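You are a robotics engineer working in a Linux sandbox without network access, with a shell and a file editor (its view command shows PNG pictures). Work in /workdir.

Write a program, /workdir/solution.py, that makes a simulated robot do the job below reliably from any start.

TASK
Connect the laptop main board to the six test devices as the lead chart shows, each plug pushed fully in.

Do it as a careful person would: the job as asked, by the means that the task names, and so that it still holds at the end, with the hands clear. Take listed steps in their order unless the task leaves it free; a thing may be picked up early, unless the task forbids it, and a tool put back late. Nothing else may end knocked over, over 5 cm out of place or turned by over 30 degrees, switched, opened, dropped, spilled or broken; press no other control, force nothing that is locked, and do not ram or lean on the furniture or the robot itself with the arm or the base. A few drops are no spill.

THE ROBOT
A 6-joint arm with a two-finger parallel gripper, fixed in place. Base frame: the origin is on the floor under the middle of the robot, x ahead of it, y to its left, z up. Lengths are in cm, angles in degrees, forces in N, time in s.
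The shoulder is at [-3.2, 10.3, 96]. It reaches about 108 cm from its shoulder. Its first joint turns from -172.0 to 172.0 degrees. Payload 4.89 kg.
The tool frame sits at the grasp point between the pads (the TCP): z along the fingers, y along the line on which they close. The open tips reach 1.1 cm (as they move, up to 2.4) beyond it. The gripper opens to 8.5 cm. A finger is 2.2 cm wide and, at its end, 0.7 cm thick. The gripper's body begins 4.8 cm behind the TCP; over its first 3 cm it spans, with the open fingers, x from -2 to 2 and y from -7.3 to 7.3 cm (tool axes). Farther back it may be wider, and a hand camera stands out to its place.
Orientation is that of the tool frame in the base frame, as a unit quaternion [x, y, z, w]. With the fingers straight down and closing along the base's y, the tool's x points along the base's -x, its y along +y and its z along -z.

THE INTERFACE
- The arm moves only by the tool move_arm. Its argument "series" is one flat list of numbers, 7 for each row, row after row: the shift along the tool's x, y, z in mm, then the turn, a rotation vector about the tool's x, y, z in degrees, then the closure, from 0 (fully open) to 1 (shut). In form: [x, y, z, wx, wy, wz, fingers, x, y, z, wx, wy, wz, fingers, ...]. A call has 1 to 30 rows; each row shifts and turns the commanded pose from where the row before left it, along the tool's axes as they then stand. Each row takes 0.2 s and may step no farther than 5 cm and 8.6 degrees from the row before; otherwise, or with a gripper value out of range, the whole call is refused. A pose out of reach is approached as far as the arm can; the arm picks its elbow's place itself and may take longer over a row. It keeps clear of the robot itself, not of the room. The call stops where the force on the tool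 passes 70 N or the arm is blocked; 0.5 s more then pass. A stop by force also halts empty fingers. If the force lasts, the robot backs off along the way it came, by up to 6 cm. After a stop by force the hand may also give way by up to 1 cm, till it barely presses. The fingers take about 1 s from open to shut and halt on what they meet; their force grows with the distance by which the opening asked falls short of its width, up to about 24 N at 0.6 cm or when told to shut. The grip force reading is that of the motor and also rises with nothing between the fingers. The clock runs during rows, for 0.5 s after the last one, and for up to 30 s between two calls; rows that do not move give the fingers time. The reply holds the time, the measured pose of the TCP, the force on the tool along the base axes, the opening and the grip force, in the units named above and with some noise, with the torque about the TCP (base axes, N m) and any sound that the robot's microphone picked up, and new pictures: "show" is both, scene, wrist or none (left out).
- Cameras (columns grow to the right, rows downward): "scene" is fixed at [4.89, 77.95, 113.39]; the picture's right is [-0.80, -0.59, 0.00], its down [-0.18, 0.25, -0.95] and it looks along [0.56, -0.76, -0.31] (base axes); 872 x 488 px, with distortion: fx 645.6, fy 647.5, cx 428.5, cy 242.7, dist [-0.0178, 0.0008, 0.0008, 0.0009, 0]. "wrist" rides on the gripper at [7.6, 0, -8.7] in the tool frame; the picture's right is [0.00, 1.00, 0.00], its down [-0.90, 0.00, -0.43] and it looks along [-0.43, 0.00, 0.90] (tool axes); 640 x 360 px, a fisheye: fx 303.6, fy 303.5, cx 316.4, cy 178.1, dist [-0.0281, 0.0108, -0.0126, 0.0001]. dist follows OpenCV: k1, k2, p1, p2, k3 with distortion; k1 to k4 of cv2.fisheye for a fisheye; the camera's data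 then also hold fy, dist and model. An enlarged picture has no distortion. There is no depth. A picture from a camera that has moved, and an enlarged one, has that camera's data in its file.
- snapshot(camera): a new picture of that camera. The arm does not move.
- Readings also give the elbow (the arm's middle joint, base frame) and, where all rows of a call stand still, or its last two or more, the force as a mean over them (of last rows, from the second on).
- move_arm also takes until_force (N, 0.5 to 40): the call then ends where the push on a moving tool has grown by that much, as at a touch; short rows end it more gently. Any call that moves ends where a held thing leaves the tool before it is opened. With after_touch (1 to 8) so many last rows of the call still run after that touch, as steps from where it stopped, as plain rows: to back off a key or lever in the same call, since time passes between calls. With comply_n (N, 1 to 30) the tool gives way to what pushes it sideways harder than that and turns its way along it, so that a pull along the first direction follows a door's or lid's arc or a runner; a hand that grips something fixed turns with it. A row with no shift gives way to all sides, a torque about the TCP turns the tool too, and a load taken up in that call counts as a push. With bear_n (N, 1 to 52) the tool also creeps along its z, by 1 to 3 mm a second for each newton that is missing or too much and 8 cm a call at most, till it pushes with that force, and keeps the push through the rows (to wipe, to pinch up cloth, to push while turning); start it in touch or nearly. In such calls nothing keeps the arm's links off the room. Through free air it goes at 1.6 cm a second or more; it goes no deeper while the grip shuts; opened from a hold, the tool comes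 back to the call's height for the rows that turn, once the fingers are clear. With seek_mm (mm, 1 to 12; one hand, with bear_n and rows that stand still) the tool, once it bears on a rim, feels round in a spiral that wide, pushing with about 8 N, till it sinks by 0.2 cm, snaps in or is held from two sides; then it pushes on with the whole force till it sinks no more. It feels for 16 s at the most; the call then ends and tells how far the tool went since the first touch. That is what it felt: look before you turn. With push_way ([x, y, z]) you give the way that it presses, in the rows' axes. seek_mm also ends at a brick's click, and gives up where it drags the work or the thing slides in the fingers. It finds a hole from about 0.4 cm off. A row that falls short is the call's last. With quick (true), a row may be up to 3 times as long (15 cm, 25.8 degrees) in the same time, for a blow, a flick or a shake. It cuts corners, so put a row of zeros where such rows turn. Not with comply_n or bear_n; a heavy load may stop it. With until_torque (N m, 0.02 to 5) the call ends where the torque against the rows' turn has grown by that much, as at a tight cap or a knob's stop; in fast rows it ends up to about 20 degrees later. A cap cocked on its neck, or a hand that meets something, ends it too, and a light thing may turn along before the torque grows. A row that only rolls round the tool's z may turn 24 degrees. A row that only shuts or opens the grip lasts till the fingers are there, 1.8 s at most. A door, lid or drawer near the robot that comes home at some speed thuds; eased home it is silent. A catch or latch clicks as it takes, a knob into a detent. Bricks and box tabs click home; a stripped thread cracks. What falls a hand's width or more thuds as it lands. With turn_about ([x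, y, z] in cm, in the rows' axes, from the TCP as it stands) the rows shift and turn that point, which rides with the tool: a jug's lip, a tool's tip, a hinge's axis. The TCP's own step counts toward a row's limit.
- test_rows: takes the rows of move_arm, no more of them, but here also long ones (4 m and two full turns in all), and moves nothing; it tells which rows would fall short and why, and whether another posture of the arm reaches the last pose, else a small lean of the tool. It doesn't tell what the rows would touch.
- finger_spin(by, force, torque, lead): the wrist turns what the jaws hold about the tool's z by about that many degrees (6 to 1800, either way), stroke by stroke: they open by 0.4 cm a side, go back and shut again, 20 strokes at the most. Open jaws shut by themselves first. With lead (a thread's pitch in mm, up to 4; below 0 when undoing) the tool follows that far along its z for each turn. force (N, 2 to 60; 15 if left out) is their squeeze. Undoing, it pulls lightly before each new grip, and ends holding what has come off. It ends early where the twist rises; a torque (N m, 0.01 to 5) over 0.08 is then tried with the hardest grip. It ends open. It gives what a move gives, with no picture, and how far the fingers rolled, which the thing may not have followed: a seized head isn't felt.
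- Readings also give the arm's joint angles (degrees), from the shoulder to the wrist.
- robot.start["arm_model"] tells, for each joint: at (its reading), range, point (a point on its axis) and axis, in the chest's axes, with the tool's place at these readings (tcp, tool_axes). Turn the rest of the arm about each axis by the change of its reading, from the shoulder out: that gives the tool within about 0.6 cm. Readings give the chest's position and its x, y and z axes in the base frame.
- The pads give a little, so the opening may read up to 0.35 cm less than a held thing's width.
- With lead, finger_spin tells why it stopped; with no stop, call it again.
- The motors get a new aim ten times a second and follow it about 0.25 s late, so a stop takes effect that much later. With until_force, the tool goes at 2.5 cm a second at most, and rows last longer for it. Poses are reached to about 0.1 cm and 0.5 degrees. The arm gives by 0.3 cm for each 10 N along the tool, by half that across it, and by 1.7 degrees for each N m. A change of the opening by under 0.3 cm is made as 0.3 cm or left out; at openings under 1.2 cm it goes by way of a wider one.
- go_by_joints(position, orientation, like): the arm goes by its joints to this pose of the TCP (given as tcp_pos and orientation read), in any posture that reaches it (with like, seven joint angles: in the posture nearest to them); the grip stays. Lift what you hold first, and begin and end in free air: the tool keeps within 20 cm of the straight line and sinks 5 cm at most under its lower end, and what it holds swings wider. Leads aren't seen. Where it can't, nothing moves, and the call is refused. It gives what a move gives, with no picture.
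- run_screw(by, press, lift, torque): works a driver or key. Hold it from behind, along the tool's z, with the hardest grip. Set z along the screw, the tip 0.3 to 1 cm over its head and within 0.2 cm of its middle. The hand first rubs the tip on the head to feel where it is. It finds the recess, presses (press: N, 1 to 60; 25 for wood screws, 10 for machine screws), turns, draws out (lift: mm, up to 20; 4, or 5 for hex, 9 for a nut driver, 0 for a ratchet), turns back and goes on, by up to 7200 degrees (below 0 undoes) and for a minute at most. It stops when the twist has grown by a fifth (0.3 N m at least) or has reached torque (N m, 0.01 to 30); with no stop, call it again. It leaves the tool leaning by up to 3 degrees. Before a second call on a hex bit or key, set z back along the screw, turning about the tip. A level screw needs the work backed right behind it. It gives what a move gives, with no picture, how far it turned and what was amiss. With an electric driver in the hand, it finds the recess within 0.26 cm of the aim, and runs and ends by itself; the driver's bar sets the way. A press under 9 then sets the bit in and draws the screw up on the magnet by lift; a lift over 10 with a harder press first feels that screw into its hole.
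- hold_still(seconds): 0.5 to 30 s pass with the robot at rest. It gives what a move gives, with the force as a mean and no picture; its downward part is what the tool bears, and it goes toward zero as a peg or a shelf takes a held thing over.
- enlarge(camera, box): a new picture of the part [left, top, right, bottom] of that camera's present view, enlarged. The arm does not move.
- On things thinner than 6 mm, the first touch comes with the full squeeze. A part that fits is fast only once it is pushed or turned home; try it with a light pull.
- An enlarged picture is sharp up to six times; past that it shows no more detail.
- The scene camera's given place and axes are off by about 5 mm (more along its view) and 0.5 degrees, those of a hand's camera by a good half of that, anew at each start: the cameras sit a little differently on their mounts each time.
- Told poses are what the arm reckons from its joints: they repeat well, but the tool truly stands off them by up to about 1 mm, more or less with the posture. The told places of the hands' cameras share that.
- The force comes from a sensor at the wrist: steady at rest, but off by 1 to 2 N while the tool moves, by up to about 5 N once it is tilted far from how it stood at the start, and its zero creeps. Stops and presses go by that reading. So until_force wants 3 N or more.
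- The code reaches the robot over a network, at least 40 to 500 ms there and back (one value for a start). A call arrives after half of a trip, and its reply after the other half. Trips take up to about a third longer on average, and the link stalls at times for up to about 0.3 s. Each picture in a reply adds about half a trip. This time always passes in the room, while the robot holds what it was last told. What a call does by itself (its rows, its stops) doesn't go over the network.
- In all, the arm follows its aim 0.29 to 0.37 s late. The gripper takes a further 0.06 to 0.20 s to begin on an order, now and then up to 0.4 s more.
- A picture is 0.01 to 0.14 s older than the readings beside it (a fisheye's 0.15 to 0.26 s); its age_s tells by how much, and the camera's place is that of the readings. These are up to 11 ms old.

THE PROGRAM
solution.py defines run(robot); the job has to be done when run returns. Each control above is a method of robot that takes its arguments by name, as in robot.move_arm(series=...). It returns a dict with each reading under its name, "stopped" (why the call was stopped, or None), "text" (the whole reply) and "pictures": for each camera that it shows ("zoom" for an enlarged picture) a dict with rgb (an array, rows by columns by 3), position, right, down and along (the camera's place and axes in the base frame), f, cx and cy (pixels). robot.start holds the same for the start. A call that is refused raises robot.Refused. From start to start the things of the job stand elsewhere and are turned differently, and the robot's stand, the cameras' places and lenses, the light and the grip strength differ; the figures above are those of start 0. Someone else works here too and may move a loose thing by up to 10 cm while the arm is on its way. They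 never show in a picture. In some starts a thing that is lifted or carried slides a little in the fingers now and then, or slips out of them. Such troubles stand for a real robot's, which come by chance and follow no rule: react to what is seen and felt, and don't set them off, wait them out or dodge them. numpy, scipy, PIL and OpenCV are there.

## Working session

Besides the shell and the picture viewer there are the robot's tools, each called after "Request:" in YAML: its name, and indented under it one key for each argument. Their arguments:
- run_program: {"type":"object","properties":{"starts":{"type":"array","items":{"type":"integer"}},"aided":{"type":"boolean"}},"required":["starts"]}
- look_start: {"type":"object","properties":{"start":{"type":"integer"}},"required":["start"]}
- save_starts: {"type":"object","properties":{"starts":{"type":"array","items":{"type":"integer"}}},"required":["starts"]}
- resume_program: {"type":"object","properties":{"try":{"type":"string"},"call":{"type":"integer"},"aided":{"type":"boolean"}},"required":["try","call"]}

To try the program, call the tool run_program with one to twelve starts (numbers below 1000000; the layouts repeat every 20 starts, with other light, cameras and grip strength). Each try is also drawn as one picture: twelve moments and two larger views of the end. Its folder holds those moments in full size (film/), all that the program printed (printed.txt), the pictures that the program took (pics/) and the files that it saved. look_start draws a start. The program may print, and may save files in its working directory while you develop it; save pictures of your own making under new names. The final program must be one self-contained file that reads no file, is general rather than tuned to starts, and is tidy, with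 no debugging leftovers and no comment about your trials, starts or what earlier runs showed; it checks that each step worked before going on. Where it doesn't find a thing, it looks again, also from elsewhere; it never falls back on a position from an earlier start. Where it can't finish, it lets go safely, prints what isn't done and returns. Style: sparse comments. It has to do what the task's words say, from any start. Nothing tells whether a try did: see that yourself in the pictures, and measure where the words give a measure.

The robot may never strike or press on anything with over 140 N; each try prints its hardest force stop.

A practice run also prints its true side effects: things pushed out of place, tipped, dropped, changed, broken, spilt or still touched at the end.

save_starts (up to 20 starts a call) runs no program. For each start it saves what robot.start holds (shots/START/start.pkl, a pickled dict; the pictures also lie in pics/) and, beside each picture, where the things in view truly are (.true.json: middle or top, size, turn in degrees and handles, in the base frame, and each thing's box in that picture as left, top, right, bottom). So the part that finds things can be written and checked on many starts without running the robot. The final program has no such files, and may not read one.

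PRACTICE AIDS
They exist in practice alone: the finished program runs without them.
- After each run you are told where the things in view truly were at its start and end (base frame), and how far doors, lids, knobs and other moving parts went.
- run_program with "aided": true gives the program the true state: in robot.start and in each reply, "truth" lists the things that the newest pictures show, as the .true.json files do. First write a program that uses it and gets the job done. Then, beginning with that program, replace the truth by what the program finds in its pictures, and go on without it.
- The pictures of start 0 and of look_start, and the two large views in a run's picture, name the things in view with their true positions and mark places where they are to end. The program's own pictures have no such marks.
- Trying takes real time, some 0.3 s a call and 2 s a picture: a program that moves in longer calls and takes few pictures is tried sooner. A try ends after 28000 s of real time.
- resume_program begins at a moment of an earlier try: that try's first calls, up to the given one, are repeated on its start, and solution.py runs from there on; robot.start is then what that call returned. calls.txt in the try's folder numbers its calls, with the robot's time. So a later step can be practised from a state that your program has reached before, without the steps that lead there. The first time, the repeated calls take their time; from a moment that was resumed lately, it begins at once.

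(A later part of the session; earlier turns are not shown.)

```bash
cd /workdir && cat dev/p3_arm.py dev/dbg.py dev/build.py dev/brief.sh
```

```text
# ---------------------------------------------------------------- the arm

STIFFNESS = np.array([30.0, 60.0, 35.0])


class Arm:
    """Moves, grips and looks, and keeps track of the commanded pose."""

    def __init__(self, robot):
        self.robot = robot
        self.read(robot.start)
        self.aim, self.closure = self.pose, 0.0
        self.lens = robot.start['pictures']['wrist']
        self.camera = self.pose.inverse() * Pose(np.array(self.lens['position'], float), View(self.lens).axes.T)
        self.mount, self.balance = np.zeros(3), np.ones(3)

    def read(self, reply):
        self.reply, self.width = reply, reply['width']
        self.pose = Pose(np.array(reply['tcp_pos'], float), Rotation.from_quat(reply['orientation']).as_matrix())
        self.force = np.array(reply.get('mean force', reply['force']), float)

    def rows(self, goals, step):
        rows, start = [], self.aim
        for goal in goals:
            spin = Rotation.from_matrix(start.R.T @ goal.R).as_rotvec(degrees=True)
            n = int(max(np.linalg.norm(goal.p - start.p) / step, np.linalg.norm(spin) / (1.7 * step))) + 1
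            for k in range(n):
                axes = start.R @ Rotation.from_rotvec(spin * k / n, degrees=True).as_matrix()
                rows.append([*(10 * (goal.p - start.p) @ axes / n), *(spin / n), self.closure])
            start = goal
        return rows

    def send(self, goals, step=4.0, rest=0, **options):
        """Take the commanded pose through the goals; False if the arm stopped short."""
        rows = self.rows(goals, step) + [[0] * 6 + [self.closure]] * rest
        for k in range(0, len(rows), 30):
            self.read(self.robot.move_arm(series=np.ravel(rows[k:k + 30]).astype(float).tolist(), **options))
            if self.reply['stopped']:
                say('STOP', self.reply['stopped'], self.pose.p, self.force)  #D
                self.aim = self.pose
                return False
        self.aim = goals[-1] if goals else self.aim
        return True

    def move(self, *goals, **options):
        """A move that begins in free air, where the command and the tool agree."""
        self.aim = Pose(self.pose.p if np.linalg.norm(self.pose.p - self.aim.p) > 0.15 else self.aim.p,
                        self.pose.R if between(self.pose.R, self.aim.R) > 0.8 else self.aim.R)
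        return self.send(goals, **options)

    def shift(self, by, **options):
        return self.send([Pose(self.aim.p + by, self.aim.R)], **options)

    def reaches(self, *goals):
        series = np.ravel(self.rows(goals, 30.0)).astype(float).tolist()
        return 'would fall short' not in self.robot.test_rows(series=series)['text']

    def home_in(self, goal):
        """Bring the measured pose onto the goal."""
        self.move(goal, step=1.0)
        for _ in range(5):
            error = goal.p - self.pose.p
            if np.all(np.abs(error) < [0.1, 0.04, 0.04]):
                break
            self.shift(0.7 * error)

    def relax(self, rest_force):
        """Take the strain out of the arm while it holds something fixed."""
        for _ in range(5):
            load = self.force - rest_force
            if np.linalg.norm(load) < 2.5:
                break
            self.shift(0.8 * load / STIFFNESS, rest=2)

    def grip(self, width):
        self.closure = float(np.clip(1 - width / 8.5, 0, 1))
        self.send([], rest=1)

    def look(self, point=None, size=140):
        """An enlarged picture of the hand camera round a point, or all of its view."""
        if point is None:
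            return View(self.robot.snapshot(camera='wrist')['pictures']['wrist'], self.mount, self.balance)
        camera = self.pose * self.camera
        whole = View(dict(self.lens, position=camera.p, **dict(zip(('right', 'down', 'along'), camera.R.T))),
                     self.mount)
        middle = np.clip(whole.project(point), size / 2, np.array(whole.rgb.shape[1::-1]) - size / 2)
        reply = self.robot.enlarge(camera='wrist', box=np.r_[middle - size / 2, middle + size / 2].tolist())
        return View(reply['pictures']['zoom'], self.mount, self.balance)


import pickle, time, os
np.set_printoptions(precision=2, suppress=True, linewidth=200)
COUNT = [0]
def say(*a):
    print(*[f'{x:.2f}' if isinstance(x, (float, np.floating)) else (f'{x.p}{np.round(angles(x.R),1)}' if isinstance(x, Pose) else x) for x in a], **({'file': open('log.txt', 'a')} if __file__.endswith('solution.py') else {}))
def overlay(view, parts):
    im = np.ascontiguousarray((255*(view.data['rgb'][..., ::-1]/255.)**.75).astype(np.uint8))
    for k, pts in enumerate(parts):
        for u, v in view.project(np.reshape(pts, (-1, 3))):
            if abs(u)<5000 and abs(v)<5000: cv2.circle(im, (int(round(u*16)), int(round(v*16))), 20, [(255, 0, 255), (255, 255, 0)][k % 2], -1, cv2.LINE_AA, 4)
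    return im
def keep(tag, view, parts=(), **extra):
    COUNT[0] += 1
    name = f'd{COUNT[0]:03d}_{tag}'
    cv2.imwrite(name + '.jpg', overlay(view, parts))
    data = dict(view.data); data['rgb'] = cv2.imencode('.png', data['rgb'])[1]
    extra = {k: ('pose', v.p, v.R) if isinstance(v, Pose) else (v.colour if isinstance(v, Lead) else v) for k, v in extra.items()}
    pickle.dump(dict(data=data, origin=view.origin, balance=view.balance, extra=extra), open(name + '.pkl', 'wb'))
    return name
def recall(name):
    d = pickle.load(open(name, 'rb')); d['data']['rgb'] = cv2.imdecode(d['data']['rgb'], 1)
    v = View(d['data'], balance=d['balance']); v.origin = d['origin']
    e = {k: Pose(*x[1:]) if isinstance(x, tuple) and len(x) == 3 and isinstance(x[0], str) else x for k, x in d['extra'].items()}
    if 'lead' in e: e['lead'] = next(l for l in CHART if l.colour == e['lead'])
    return v, e
def rim(view, pose, lead):
    return pose(plug_outline(view, pose, body_points(lead))[0])
def socket_marks(pose, lead, bar):
    w, h = lead.hole
    return pose([[0, a * w / 2, b * h / 2] for a in (-1, 0, 1) for b in (-1, 0, 1)] + [[0, a * bar[0] / 2, b * bar[1] / 2 - bar[2]] for a in (-1, 0, 1) for b in (-1, 1)])
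import sys,re
parts=['p1_vision.py','p2_find.py','p3_arm.py','p4_job.py']
src=''.join(open('/workdir/dev/'+p).read() for p in parts)
open('/workdir/dev/lib.py','w').write(src+open('/workdir/dev/dbg.py').read())
if 'final' in sys.argv:
    src=''.join(l for l in src.splitlines(True) if not l.rstrip().endswith('#D'))
else:
    src+=open('/workdir/dev/dbg.py').read()
    for f in sys.argv[1:]: src+=open(f).read()
compile(src,'solution.py','exec')
open('/workdir/solution.py','w').write(src)
print(len(src.splitlines()),'lines')
#!/bin/bash
grep -v -e offer -e '^socket' -e relaxed -e 'snagged? 0.00' -e approach "$1/log.txt" | cut -c1-170 | awk '/push/{last=$0; n++; next} {if(n){print last " (" n " steps)"; n=0} print}'
```

```bash
cd /workdir && cat dev/p4_job.py
```

```text
# ---------------------------------------------------------------- the job

TIP, PAD, HOVER = 2.4, 0.7, 5.3
# Outermost points of the hand, with its fingers nearly shut, and of its camera.
HAND = np.array([[x * a, y * b, z] for x, y, z in ((1.1, 2.2, 2.4), (1.4, 3.8, -1.5), (2, 6.5, -5), (3.8, 4.3, -8))
                 for a in (-1, 1) for b in (-1, 1)] + [[10.5, 3, -7], [10.5, -3, -7]])
ZONES = (0, 25, -25)
# Where to aim (sideways, up) after a push that found no hole.
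SEARCH = [(0, 0), (0, 0), (0, 0.2), (0, -0.2), (0.17, 0), (-0.17, 0), (0, 0.4), (0, -0.4)]


class GiveUp(Exception):
    pass


def backed(tool, by):
    return Pose(tool([0, 0, -by]), tool.R)


@dataclass
class Socket:
    lead: Lead
    name: str
    pose: Pose
    done: bool = False
    tries: int = 0

    def seat(self, gap=0.0):
        """Pose of a plug in line with the socket, that far short of home."""
        return Pose(self.pose([-BODY / 2 - gap, 0, 0]), self.pose.R)

    @property
    def on_board(self):
        return self.name == self.lead.port

    def gap(self, plug):
        return -self.seat().local(plug.p)[0]


class Job:
    def __init__(self, robot):
        self.arm, self.sockets = Arm(robot), []
        self.board = self.plan = None

    def over(self, x, y, z, lean):
        return Pose(self.board([x, y, z]), hand(self.board.R, lean))

    def level(self, height):
        return Pose(self.board([0, 0, height]), self.board.R)

    # ------------------------------------------------------------ finding the rig

    def find_board(self):
        arm = self.arm
        for place in ([50, 14, 103], [42, 0, 106], [42, 28, 106], [58, 14, 103]):
            arm.move(Pose(np.array(place, float), hand(turn(), 25)), rest=2)
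            view = arm.look(arm.pose([0, 0, 14]), 260)
            ahead = grid(np.arange(62, 70, 0.5), np.arange(-15, 15, 0.5) + place[1])
            rough = bench_colour(view, np.dstack([ahead, 0 * ahead[..., 0] + BENCH_GUESS]))
            score, self.board = find_board(View(view.data, balance=rough), BENCH_GUESS)
            say('board', score, self.board, rough)  #D
            if score > 0.35:
                front = grid(np.arange(-16, -2, 0.5), np.arange(-12, 12, 0.5))
                arm.balance = bench_colour(view, self.board(np.dstack([front, 0 * front[..., 0]])))
                return
        raise GiveUp('the main board was not found')

    def find_mount(self):
        arm, best = self.arm, 0
        for x, y in ((-16, 0), (-19, 20), (-19, -20)):
            arm.move(self.over(x, y, 9, 0), rest=2)
            view = View(arm.look(arm.pose.p, 310).data, balance=arm.balance)
            mount, share = find_mount(view, arm.pose, arm.width)
            say('mount', mount, share, arm.balance, keep('mount', view, tool=arm.pose, width=arm.width))  #D
            if share > best:
                arm.mount, best = mount, share
            if best > 0.65:
                break

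    def measure_socket(self, lead, guess, bar):
        for back, up in ((5.5, 4.5), (4.5, 7), (8, 4)):
            self.arm.move(Pose(guess([-back, 0, up]), hand(guess.R, 20)), rest=2)
            view = self.arm.look(guess([0, 0, -1.2]), 130)
            pose, share = fit_socket(view, guess, lead, bar)
            say('socket', lead.colour, pose, share, keep('socket', view, [socket_marks(pose, lead, bar)], start=guess, lead=lead, bar=bar))  #D
            if share > 0.8:
                return pose
        return None

    def find_sockets(self):
        for lead in CHART:
            guess = Pose(self.board([0, board_offset(lead), PORT_HEIGHT]), self.board.R)
            pose = self.measure_socket(lead, guess, BOARD_BAR)
            if pose:
                self.sockets.append(Socket(lead, lead.port, pose))
        if len(self.sockets) < 2:
            raise GiveUp('the ports of the main board were not found')
        middles = [s.pose([0, -board_offset(s.lead), -PORT_HEIGHT]) for s in self.sockets]
        dx, dy, _ = self.sockets[0].pose.p - self.sockets[-1].pose.p
        self.board = Pose(np.median(middles, 0), turn(np.degrees(np.arctan2(-dx, dy))))
        missing = list(CHART)
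        for back, up in ((19, 16), (14, 11), (24, 14)):
            bars = []
            for side in (1, -1):
                self.arm.move(self.over(-back, 25 * side, up, 25), rest=2)
                view = self.arm.look(self.board([0, 26 * side, 2]), 300)
                bars += [(*find_bar(view, self.board, lead, sorted((11 * side, 45 * side))), lead) for lead in missing]
            chosen = {}
            for score, guess, lead in sorted(bars, key=lambda bar: -bar[0]):
                taken = [*chosen.values(), *(s.pose for s in self.sockets)]
                if score > 0.05 and lead not in chosen and all(np.linalg.norm(guess.p - t.p) > 4 for t in taken):
                    chosen[lead] = guess
            for lead, guess in sorted(chosen.items(), key=lambda item: item[1].p[1]):
                pose = self.measure_socket(lead, guess, DEVICE_BAR)
                if pose:
                    self.sockets.append(Socket(lead, lead.device, pose))
                    missing.remove(lead)
            if not missing:
                break
        say('board', self.board)  #D

    # ------------------------------------------------------------ choosing a plug

    def survey(self, x, y, least):
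        """(socket, plug) for the loose plugs round that place, the easiest first."""
        self.arm.move(self.over(x, y, 22, 0), rest=2)
        view = self.arm.look(self.board([x, y, 0]), 340)
        self.plan = Plan(view, self.level(0.55), (x - 18, min(x + 16, -0.1)), (y - 21, y + 21))
        offers = []
        for lead in CHART:
            free = [s for s in self.sockets if s.lead is lead and not s.done]
            plugs = [f for f in self.plan.plugs(lead) if f[0] > least][:len(free)] if free else []
            if len(plugs) == 2:
                pairs = zip(sorted(free, key=lambda s: s.pose.p[1]), sorted(plugs, key=lambda f: f[1].p[1]))
            else:
                pairs = [(min(free, key=lambda s: np.linalg.norm(s.pose.p - f[1].p)), f) for f in plugs]
            offers += [(score, socket, plug) for socket, (score, plug) in pairs]

        def cost(offer):
            score, socket, plug = offer
            half = socket.lead.width / 2
            cramped = sum(self.plan.clutter(plug, (-1.6, 1.2), (k * (half + 0.35), k * (half + 1.3))) for k in (-1, 1))
            # Once plugged in, a lead hangs over whatever lies in front of its socket.
            others = [(*socket.pose.local(p.p)[:2], s.lead.width / 2) for _, s, p in offers if s.lead is not socket.lead]
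            buries = sum(ramp(abs(b) - w, 1.8, 0.8) * ramp(a, -19, -11) * (1 + ramp(a, -7, -4)) for a, b, w in others)
            say('  offer', socket.name, plug, 'score', score, 'cramped', cramped, 'buries', float(buries))  #D
            return 3 * cramped + 3 * max(0.85 - score, 0) + buries + 3 * (not socket.on_board) + socket.tries

        say(keep('plan', view, [rim(view, p, s.lead) for _, s, p in offers], board=self.board, x=x, y=y))  #D
        return [offer[1:] for offer in sorted(offers, key=cost)]

    def free_spot(self, lead, near):
        """A clear patch of bench near a place, for a plug to lie on facing the sockets."""
        x, y, _ = self.board.local(near)
        spots = [Pose(self.board([a, np.clip(y + b, -36, 35), lead.height / 2]), self.board.R)
                 for a in np.arange(-16, -6.9, 1.5) for b in np.arange(-8, 8.1, 0.5)]
        return min(spots, key=lambda spot: self.plan.clutter(spot, (-2.5, 3), (-2.3, 2.3))
                   + 0.006 * np.linalg.norm(spot.p - near))

    # ------------------------------------------------------------ picking it up

    def straddle(self, lead, plug, lean, along=0.0, aside=0.0):
        """The tool's pose with the pads as deep beside the plug as the bench allows."""
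        yaw, pitch, _ = angles(plug.R)
        R = hand(turn(yaw, pitch), lean)
        tip = plug([along - 0.1, aside, 0])
        lowest = max(tip[2] - lead.height / 2 - 0.2, self.board.p[2]) + 0.08
        tip[2] = lowest + 1.1 * abs(np.sin(np.radians(lean + pitch)))
        return Pose(tip - TIP * R[:, 2], R)

    def clear_of_rig(self, tool):
        x, y, z = self.board.local(tool(HAND)).T
        return np.all((x < -0.3) | (z > np.where(np.abs(y) < 11.5, 6.5, 12.5)))

    def approach(self, socket, plug):
        """(lean, twist) of the hand that suits both the plug and its socket, or None."""
        toward = -np.sign(angles(self.board.R.T @ plug.R)[0])
        for twist in (0, 20, 40):
            for lean in (13, 20, 28):
                tool = self.straddle(socket.lead, Pose(plug.p, turn(toward * twist) @ plug.R), lean)
                home = Pose(socket.seat(-1.5).p + 2 * UP, hand(socket.pose.R, lean))
                if self.clear_of_rig(tool) and self.arm.reaches(backed(tool, HOVER), tool, home):
                    return lean, toward * twist
        return None

    def inspect(self, lead, plug, tool):
        """Two close looks, the last from right above: the plug's exact pose and the views."""
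        arm, views = self.arm, []
        above = backed(tool, HOVER)
        side = tool.R[:, 1] * (-7 if tool.R[:, 1] @ self.board.R[:, 0] > 0 else 7)
        for pose in (Pose(above.p + side + UP, above.R), above):
            arm.move(pose, rest=2)
            views.append(arm.look(plug.p + 0.7 * UP, 170))
        x, y, _ = self.board.local(plug.p)
        plan = Plan(views[1], self.level(lead.height / 2), (x - 6, min(x + 6, 0.4)), (y - 6, y + 6))
        starts = [f[1] for f in plan.plugs(lead) if np.linalg.norm(f[1].p - plug.p) < 3][:1] or [plug]
        sigma = [0.8, 0.8, 0.8, 0.1 if lead.round else 8, 10, 10]
        eye = views[1].origin - starts[0].p
        best, share = None, 0
        for rise in (0, 0.6, 1.3):
            fit = fit_plug(views, Pose(starts[0].p + eye * rise / eye[2], starts[0].R), lead, sigma)
            best, share = max((best, share), fit, key=lambda f: f[1])
            if share > 0.85:
                break
        say('inspect', starts[0], '->', best, share, *[keep('look', v, [rim(v, best or plug, lead)], lead=lead, plug=plug, board=self.board) for v in views])  #D
        return (best if share > 0.5 else None), views

    def finger_room(self, lead, plug, lean, views):
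        """Shift along the plug and room on its two sides that keep other leads out of the grasp."""
        maps, edge = [foreign(view, lead) for view in views], lead.width / 2

        def fouling(along, room, side):
            tool = self.straddle(lead, plug, lean, along)

            def share(near, far, top):
                points = tool(block((-1.2, 1.2), (side * near, side * far), (TIP - top, TIP), (9, 5, 12)))
                return taken(views, maps, points).reshape(9, 5, 12).max(2).mean()

            return share(edge + room, edge + room + PAD, 4.2) + 0.7 * share(edge + 0.05, edge + room, 4.2)

        costs = {key: fouling(*key) for key in product((0, -0.45), (0.5, 0.25), (1, -1))}
        choices = [(costs[along, left, 1] + costs[along, right, -1] + 0.1 * (abs(along) + 1 - left - right),
                    along, left, right) for along, left, right in product((0, -0.45), (0.5, 0.25), (0.5, 0.25))]
        say('  room', np.array(min(choices)), np.array(list(costs.values())))  #D
        return min(choices)[1:]

    def close_on(self, lead, plug, tool, opening):
        """Come down round the plug and grip it; returns its pose in the tool frame, or None."""
        arm = self.arm
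        if abs(arm.width - opening) > 0.25:
            arm.grip(opening)
        arm.move(backed(tool, HOVER - 0.5), backed(tool, 1.8), step=1.5, rest=1)
        arm.shift(tool.p - arm.pose.p, step=0.45, until_force=10)
        say('  down', arm.pose.p - tool.p, arm.force, arm.width)  #D
        if arm.pose.p[2] - tool.p[2] < 0.4:
            arm.grip(0)
            say('  grip', arm.width, arm.reply['finger_force'], arm.force)  #D
            if abs(arm.width - lead.width) < 0.13:
                x, _, z = arm.pose.local(plug.p)
                axis = plug.R[:, 0] @ arm.pose.R
                lean = np.degrees(np.arctan2(axis[2], np.hypot(axis[0], axis[1])))
                return Pose(np.array([x, 0, z]), hand(turn(), lean).T)
            arm.grip(opening)
        arm.move(backed(tool, HOVER), step=1.5)
        return None

    def snagged(self, view, lead, held, ahead):
        """Does another lead lie across the held plug, up to that far ahead of it?"""
        top = block((-BODY / 2, BODY / 2 + ahead), np.array([-1, 1]) * (lead.width / 2 - 0.15), (0.3, 0.3), (16, 7, 1))
        share = taken([view], [foreign(view, lead)], (self.arm.pose * held)(top)).mean()
        say('  snagged?', share)  #D
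        return share > 0.08

    def pick_up(self, socket, plug):
        """Grip the plug so that it can be plugged in; returns its pose in the tool frame, or None."""
        arm, lead = self.arm, socket.lead
        way = self.approach(socket, plug)
        say('  approach', way)  #D
        if way is None:
            return None
        lean, twist = way
        arm.closure = 1 - (lead.width + 1.0) / 8.5
        plug, views = self.inspect(lead, plug, self.straddle(lead, Pose(plug.p, turn(twist) @ plug.R), lean))
        if plug is None:
            return None
        along, left, right = (0, 1.3, 1.3) if twist else self.finger_room(lead, plug, lean, views)
        tool = self.straddle(lead, Pose(plug.p, turn(twist) @ plug.R), lean, along, (left - right) / 2)
        if not self.clear_of_rig(tool):
            return None
        held = self.close_on(lead, plug, tool, lead.width + left + right)
        if held is None:
            return None
        view = arm.look(plug.p, 120)
        seen, share = fit_held(view, arm.pose, held, lead, [0.5, 0.2, 0.5, 0.3, 8, 0.3], (16, 10, 6, 4, 3))  #D
        say('  at grip', held.inverse() * seen, share, keep('grip', view, [rim(view, arm.pose * seen, lead)], lead=lead, tool=arm.pose, held=held))  #D
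        if twist or self.snagged(view, lead, held, 0):
            self.put_down(lead, held, 0.7)
            return None
        return held

    def carry(self, socket, held):
        """Draw the nose out from under other leads, lift the plug over them and bring it to the socket."""
        arm, lead = self.arm, socket.lead
        plug = arm.pose * held
        out = plug([-lead.nose - 0.7, 0, 0]) + 0.5 * UP
        x, y, z = self.board.local(out)
        overhead = any(s.done and abs(s.pose.local(out)[1]) < 3.0 for s in self.sockets)
        x = min(x, -BODY / 2 - lead.nose - (4.0 if overhead else 1.0))
        front = socket.seat(lead.nose + 0.8)
        path = [Pose(out, plug.R), Pose(self.board([x, y, z]), plug.R),
                Pose(self.board([x, y, PORT_HEIGHT + 1.9]) - 0.8 * plug.R[:, 0], plug.R),
                Pose(front.p + 1.9 * UP, front.R), front]
        return arm.move(*(pose * held.inverse() for pose in path), step=1.5, rest=2)

    def put_down(self, lead, held, height):
        """Lay the plug on a clear patch, carrying it that high above the bench."""
        arm, plug = self.arm, self.arm.pose * held
        if arm.width > 0.3:
            spot = self.free_spot(lead, plug.p)
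            say('  put down', spot)  #D
            lift = max(spot.p[2] + height - plug.p[2], 0) * UP
            path = [Pose(plug([-1.5, 0, 0]) + lift, plug.R), Pose(spot.p + height * UP, spot.R),
                    Pose(spot.p + 0.7 * UP, spot.R)]
            arm.move(*(pose * held.inverse() for pose in path), step=1.2)
            arm.shift(-0.6 * UP, step=0.3, until_force=6)
        self.let_go(lead)

    def let_go(self, lead):
        self.arm.grip(lead.width + 1.0)
        self.arm.move(backed(self.arm.pose, 2), backed(self.arm.pose, HOVER), step=1.5)

    # ------------------------------------------------------------ plugging it in

    def push(self, socket, held):
        """Push straight ahead in short steps, yielding sideways.

        Returns whether the socket snapped shut and, if the nose met no hole, the gap there."""
        arm, way = self.arm, socket.pose.R[:, 0]
        rest_force, load, stride = arm.force, np.zeros(3), 0.45
        snapped, touch, entered = False, None, False
        for _ in range(20):
            arm.shift(way * stride + 0.4 * (load - (load @ way) * way) / STIFFNESS, step=0.25, rest=2)
            load, gap = arm.force - rest_force, socket.gap(arm.pose * held)
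            push = -load @ way
            snapped = snapped or 'snap' in arm.reply['text']
            touch = gap if touch is None and push > 3.5 else touch
            entered = touch is not None and touch - gap > 0.16
            say('    push', socket.pose.local((arm.pose * held).p)[1:], gap, load, snapped, arm.width)  #D
            if push > (16 if snapped else 27 if entered else 17) or gap < -0.5 or arm.reply['stopped']:
                break
            stride = np.clip((21 - push) / 40, 0.16, 0.35)
        arm.relax(rest_force)
        say('    relaxed', arm.force - rest_force, socket.gap(arm.pose * held))  #D
        return snapped, None if entered else touch

    def insert(self, socket, held):
        """Find the hole and push the plug home; returns whether it went, and where the plug is held."""
        arm, lead = self.arm, socket.lead
        for dy, dz in SEARCH:
            if abs(arm.width - lead.width) > 0.2:
                say('lost', arm.width)  #D
                break
            view = arm.look(arm.pose(held.p), 120)
            seen, share = fit_held(view, arm.pose, held, lead, [0.5, 0.2, 0.5, 0.3, 8, 0.3], (30, 16, 10, 6, 4, 3))
            say('  in hand', held.inverse() * seen, share, keep('hand', view, [rim(view, arm.pose * seen, lead)], lead=lead, tool=arm.pose, held=held, socket=socket.pose))  #D
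            if self.snagged(view, lead, held, lead.nose + 0.5):
                break
            if not lead.round and share > 0.8 and (np.linalg.norm(seen.p - held.p) > 0.15 or between(seen.R, held.R) > 2):
                held = seen
                if not 8 < np.degrees(np.arcsin(held.R[2, 0])) < 38:
                    break
            arm.home_in(socket.seat(lead.nose + 0.25).nudged([0, dy, dz, 0, 0, 0]) * held.inverse())
            arm.send([], rest=2)
            snapped, touch = self.push(socket, held)
            if snapped:
                return True, held
            arm.send([socket.seat(lead.nose + 0.8) * held.inverse()], step=0.4, rest=2)
            if touch is not None and abs(touch - lead.nose) > 0.1:
                # A picture leaves open how far along the line of sight the plug is; the touch tells.
                sight = held.p - arm.camera.p
                held = Pose(held.p + sight * (touch - lead.nose) / (sight @ held.R[:, 0]), held.R)
                say('  touch moved it', touch - lead.nose)  #D
        return False, held

    def check(self, socket):
        """How far the socket's plug stands short of home, or None if none is seen in it."""
        arm, lead = self.arm, socket.lead
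        arm.move(Pose(socket.pose([-4.0, 0, 6.8]), hand(socket.pose.R, 20)), rest=2)
        view = arm.look(socket.seat().p, 120)
        sigma = [0.8, 0.1, 0.02, 0.5, 0.5, 0.5]
        fits = [fit_plug([view], socket.seat(gap), lead, sigma, (16, 10, 6, 4, 3)) for gap in (0, 0.35, 0.7)]
        pose, share = max(fits, key=lambda fit: fit[1])
        say('check', socket.name, socket.gap(pose), socket.seat().inverse() * pose, share, keep('check', view, [rim(view, pose, lead)], lead=lead, socket=socket.pose))  #D
        return socket.gap(pose) if share > 0.4 else None

    def connect(self, socket, plug):
        say('=====', socket.name, socket.lead.colour, 't', self.arm.reply['time_s'])  #D
        socket.tries += 1
        held = self.pick_up(socket, plug)
        if held is None:
            return
        home = self.carry(socket, held)
        if home:
            home, held = self.insert(socket, held)
        if home:
            self.let_go(socket.lead)
            gap = self.check(socket)
            socket.done = gap is not None and gap < 0.15
        else:
            self.put_down(socket.lead, held, PORT_HEIGHT + 1.2)

    def work(self):
        self.find_board()
        self.find_mount()
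        self.find_sockets()
        for patience, least in ((2, 0.68), (4, 0.55)):
            for y in ZONES:
                while any(not s.done and abs(self.board.local(s.pose.p)[1] - y) < 14 for s in self.sockets):
                    offers = [o for o in self.survey(-13, y, least) if o[0].tries < patience]
                    if not offers:
                        break
                    self.connect(*offers[0])
        self.arm.move(self.over(-15, 0, 22, 0))


def run(robot):
    job = Job(robot)
    try:
        job.work()
    except GiveUp as reason:
        print('Stopped:', reason)
    done = {s.name for s in job.sockets if s.done}
    missing = [name for lead in CHART for name in (lead.port, lead.device) if name not in done]
    print('tries', [s.tries for s in job.sockets])  #D
    print('Not connected: ' + ', '.join(missing) if missing else 'All twelve plugs are in.')
```

```bash
cd /workdir && for s in 2 9; do echo "=== $s"; head -40 runs/012_start$s/log.txt | cut -c1-200; done; ls runs/012_start9 | head -100
```

```text
=== 2
board 0.76 [75.   7.4 74. ][ 0. -0.  0.] [144. 122. 106.]
mount [-0.29 -0.4   0.28] 0.71 [147. 126. 108.] d001_mount
socket red [74.06 16.18 78.03][ 0.  -0.   0.1] 0.49 d002_socket
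socket red [75.01 16.3  77.18][-0.  -0.  -0.1] 0.29 d003_socket
socket red [74.12 16.18 77.67][-0.   0.   0.2] 1.00 d004_socket
socket blue [74.1  12.56 78.18][-0.  -0.   0.2] 0.35 d005_socket
socket blue [74.01 12.54 78.9 ][-0. -0. -0.] 0.38 d006_socket
socket blue [74.17 12.57 77.68][-0.   0.   0.2] 1.00 d007_socket
socket yellow [74.11  8.97 78.06][ 0.  -0.   0.2] 0.47 d008_socket
socket yellow [75.66  9.14 76.5 ][-0.   0.  -0.1] 0.49 d009_socket
socket yellow [74.12  8.96 77.65][0.  0.  0.2] 0.93 d010_socket
socket white [74.48  5.65 78.39][ 0. -0.  0.] 0.40 d011_socket
socket white [75.5   5.59 77.27][ 0. -0. -0.] 0.37 d012_socket
socket white [74.12  5.36 77.92][ 0.  -0.   0.2] 0.52 d013_socket
socket orange [74.14  1.77 77.87][-0.   0.   0.1] 0.54 d014_socket
socket orange [74.22  1.77 77.6 ][-0.   0.   0.2] 1.00 d015_socket
socket green [74.14 -1.84 77.66][-0.   0.   0.1] 1.00 d016_socket
socket white [ 74.04 -27.28  77.7 ][0.  0.  0.1] 1.00 d017_socket
socket orange [ 74.17 -18.56  77.63][0.  0.  0.1] 1.00 d018_socket
socket green [74.07 -9.87 77.72][-0.1  0.   0.1] 1.00 d019_socket
socket red [74.2  24.18 77.65][0.  0.  0.1] 1.00 d020_socket
socket blue [74.11 32.88 77.69][-0.   0.   0.2] 1.00 d021_socket
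socket yellow [74.16 41.59 77.67][-0.   0.   0.2] 1.00 d022_socket
board [74.15  7.18 74.05][ 0.1 -0.   0. ]
d023_plan
  offer BENCH SUPPLY [65.14 20.47 74.6 ][-13.9  -0.    0. ] score 0.99 cramped 0.00 buries 0.00
  offer VIDEO [58.09 14.21 74.6 ][-21.9  -0.    0. ] score 1.00 cramped 0.00 buries 0.00
  offer NETWORK [71.3   9.38 74.6 ][ 8.1 -0.   0. ] score 0.99 cramped 0.02 buries 0.00
  offer TYPE C [66.6   1.72 74.6 ][ 0.1 -0.   0. ] score 0.99 cramped 0.01 buries 0.00
  offer TEST SPEAKER [69.71 -2.12 74.6 ][-5.9 -0.   0. ] score 0.94 cramped 0.00 buries 0.00
  offer AUDIO [70.5   5.83 74.6 ][-5.9 -0.   0. ] score 0.91 cramped 0.05 buries 0.00
===== VIDEO blue t 63.30
  approach (13, np.float64(0.0))
inspect [58.19 14.06 74.6 ][-21.9  -0.    0. ] -> [58.13 14.09 74.58][-22.8  -2.    3.1] 0.85 d024_look d025_look
  room [0.  0.  0.5 0.5] [0. 0. 0. 0. 0. 0. 0. 0.]
  down [-0.04 -0.03 -0.01] [-0.1  0.2  0.5] 3.04
  grip 1.99 25.60 [-0.22 -0.04  0.47]
  at grip [-0.06  0.01 -0.01][-0.2  2.3  0.2] 1.00 d026_grip
  snagged? 0.00
  in hand [-0.    0.   -0.04][-0.2  2.8  0.2] 1.00 d027_hand
=== 9
board 0.89 [78.8 17.4 74. ][ 0. -0.  0.] [123. 111.  99.]
mount [-0.11  0.01  0.45] 0.83 [122. 110.  97.] d001_mount
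socket red [79.06 26.24 77.56][-0.  0.  0.] 1.00 d002_socket
socket blue [78.98 22.63 77.53][-0.  0. -0.] 1.00 d003_socket
socket yellow [79.01 19.02 77.51][-0.  0.  0.] 1.00 d004_socket
socket white [79.   15.42 77.57][ 0. -0.  0.] 1.00 d005_socket
socket orange [78.99 11.82 77.56][-0. -0. -0.] 1.00 d006_socket
socket green [78.96  8.23 77.55][-0.  0. -0.] 1.00 d007_socket
socket white [ 78.94 -17.19  77.61][-0.2  0.  -0. ] 1.00 d008_socket
socket orange [79.03 -8.51 77.52][-0.2 -0.  -0. ] 1.00 d009_socket
socket green [78.95  0.21 77.59][-0.2 -0.  -0.1] 1.00 d010_socket
socket red [79.05 34.23 77.49][-0.3  0.  -0. ] 1.00 d011_socket
socket blue [78.97 42.88 77.55][-0.2  0.  -0.1] 1.00 d012_socket
socket yellow [79.   51.6  77.57][-0.2  0.  -0. ] 1.00 d013_socket
board [79.   17.22 73.95][-0.3 -0.   0. ]
d014_plan
  offer POWER [71.8  27.17 74.5 ][31.7 -0.   0. ] score 0.96 cramped 0.00 buries 0.47
  offer BENCH SUPPLY [67.59 33.99 74.5 ][33.7 -0.   0. ] score 0.99 cramped 0.00 buries 0.00
  offer VIDEO [65.34 24.15 74.5 ][-10.3  -0.    0. ] score 1.00 cramped 0.00 buries 0.00
  offer NETWORK [72.16 20.01 74.5 ][ 7.7 -0.   0. ] score 1.00 cramped 0.00 buries 0.00
  offer USB [67.84 15.44 74.5 ][-8.3 -0.   0. ] score 0.95 cramped 0.00 buries 0.00
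  offer TYPE C [69.15 10.23 74.5 ][13.7 -0.   0. ] score 1.00 cramped 0.00 buries 0.00
  offer TEST SPEAKER [70.97  3.77 74.5 ][-4.3 -0.   0. ] score 0.98 cramped 0.00 buries 0.00
===== NETWORK yellow t 41.00
  approach (13, np.float64(-0.0))
inspect [72.16 20.06 74.6 ][ 5.7 -0.   0. ] -> [71.9  20.02 74.62][ 6.5 -1.2  0.4] 1.00 d015_look d016_look
  room [0.  0.  0.5 0.5] [0. 0. 0. 0. 0. 0. 0. 0.]
  down [ 0.13 -0.02  0.06] [-0.4  1.1  0.4] 2.36
  grip 1.40 34.80 [-0.37  1.19  0.49]
  at grip [ 0.08 -0.   -0.07][ 0.1  1.7 -0.2] 1.00 d017_grip
  snagged? 0.00
  in hand [ 0.12 -0.   -0.09][ 0.1  1.6 -0.1] 1.00 d018_hand
  snagged? 0.00
    push [ 0.03 -0.02] 1.17 [-0.37  0.07  0.59] False 1.40
    push [-0.01  0.02] 0.98 [-4.84 -0.89  1.23] False 1.40
    push [0.   0.01] 0.67 [-6.07 -0.64  1.63] False 1.40
    push [0.01 0.02] 0.50 [-12.38  -0.99   2.72] False 1.40
    push [0.03 0.04] 0.21 [-12.25  -0.47   1.87] True 1.40
    push [0.01 0.02] 0.06 [-11.08  -0.47   1.14] True 1.40
    push [0.02 0.03] 0.05 [-16.64  -1.1    1.19] True 1.40
calls.txt
d001_mount.jpg
d001_mount.pkl
d002_socket.jpg
d002_socket.pkl
d003_socket.jpg
d003_socket.pkl
d004_socket.jpg
d004_socket.pkl
d005_socket.jpg
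d005_socket.pkl
d006_socket.jpg
d006_socket.pkl
d007_socket.jpg
d007_socket.pkl
d008_socket.jpg
d008_socket.pkl
d009_socket.jpg
d009_socket.pkl
d010_socket.jpg
d010_socket.pkl
d011_socket.jpg
d011_socket.pkl
d012_socket.jpg
d012_socket.pkl
d013_socket.jpg
d013_socket.pkl
d014_plan.jpg
d014_plan.pkl
d015_look.jpg
d015_look.pkl
d016_look.jpg
d016_look.pkl
d017_grip.jpg
d017_grip.pkl
d018_hand.jpg
d018_hand.pkl
d019_check.jpg
d019_check.pkl
d020_plan.jpg
d020_plan.pkl
d021_look.jpg
d021_look.pkl
d022_look.jpg
d022_look.pkl
d023_grip.jpg
d023_grip.pkl
d024_hand.jpg
d024_hand.pkl
d025_hand.jpg
d025_hand.pkl
d026_hand.jpg
d026_hand.pkl
d027_hand.jpg
d027_hand.pkl
d028_hand.jpg
d028_hand.pkl
d029_hand.jpg
d029_hand.pkl
d030_hand.jpg
d030_hand.pkl
d031_hand.jpg
d031_hand.pkl
d032_plan.jpg
d032_plan.pkl
d033_look.jpg
d033_look.pkl
d034_look.jpg
d034_look.pkl
d035_grip.jpg
d035_grip.pkl
d036_hand.jpg
d036_hand.pkl
d037_check.jpg
d037_check.pkl
d038_plan.jpg
d038_plan.pkl
d039_look.jpg
d039_look.pkl
d040_look.jpg
d040_look.pkl
d041_grip.jpg
d041_grip.pkl
d042_hand.jpg
d042_hand.pkl
d043_check.jpg
d043_check.pkl
d044_plan.jpg
d044_plan.pkl
d045_look.jpg
d045_look.pkl
d046_look.jpg
d046_look.pkl
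d047_grip.jpg
d047_grip.pkl
d048_hand.jpg
d048_hand.pkl
d049_check.jpg
d049_check.pkl
d050_plan.jpg
```

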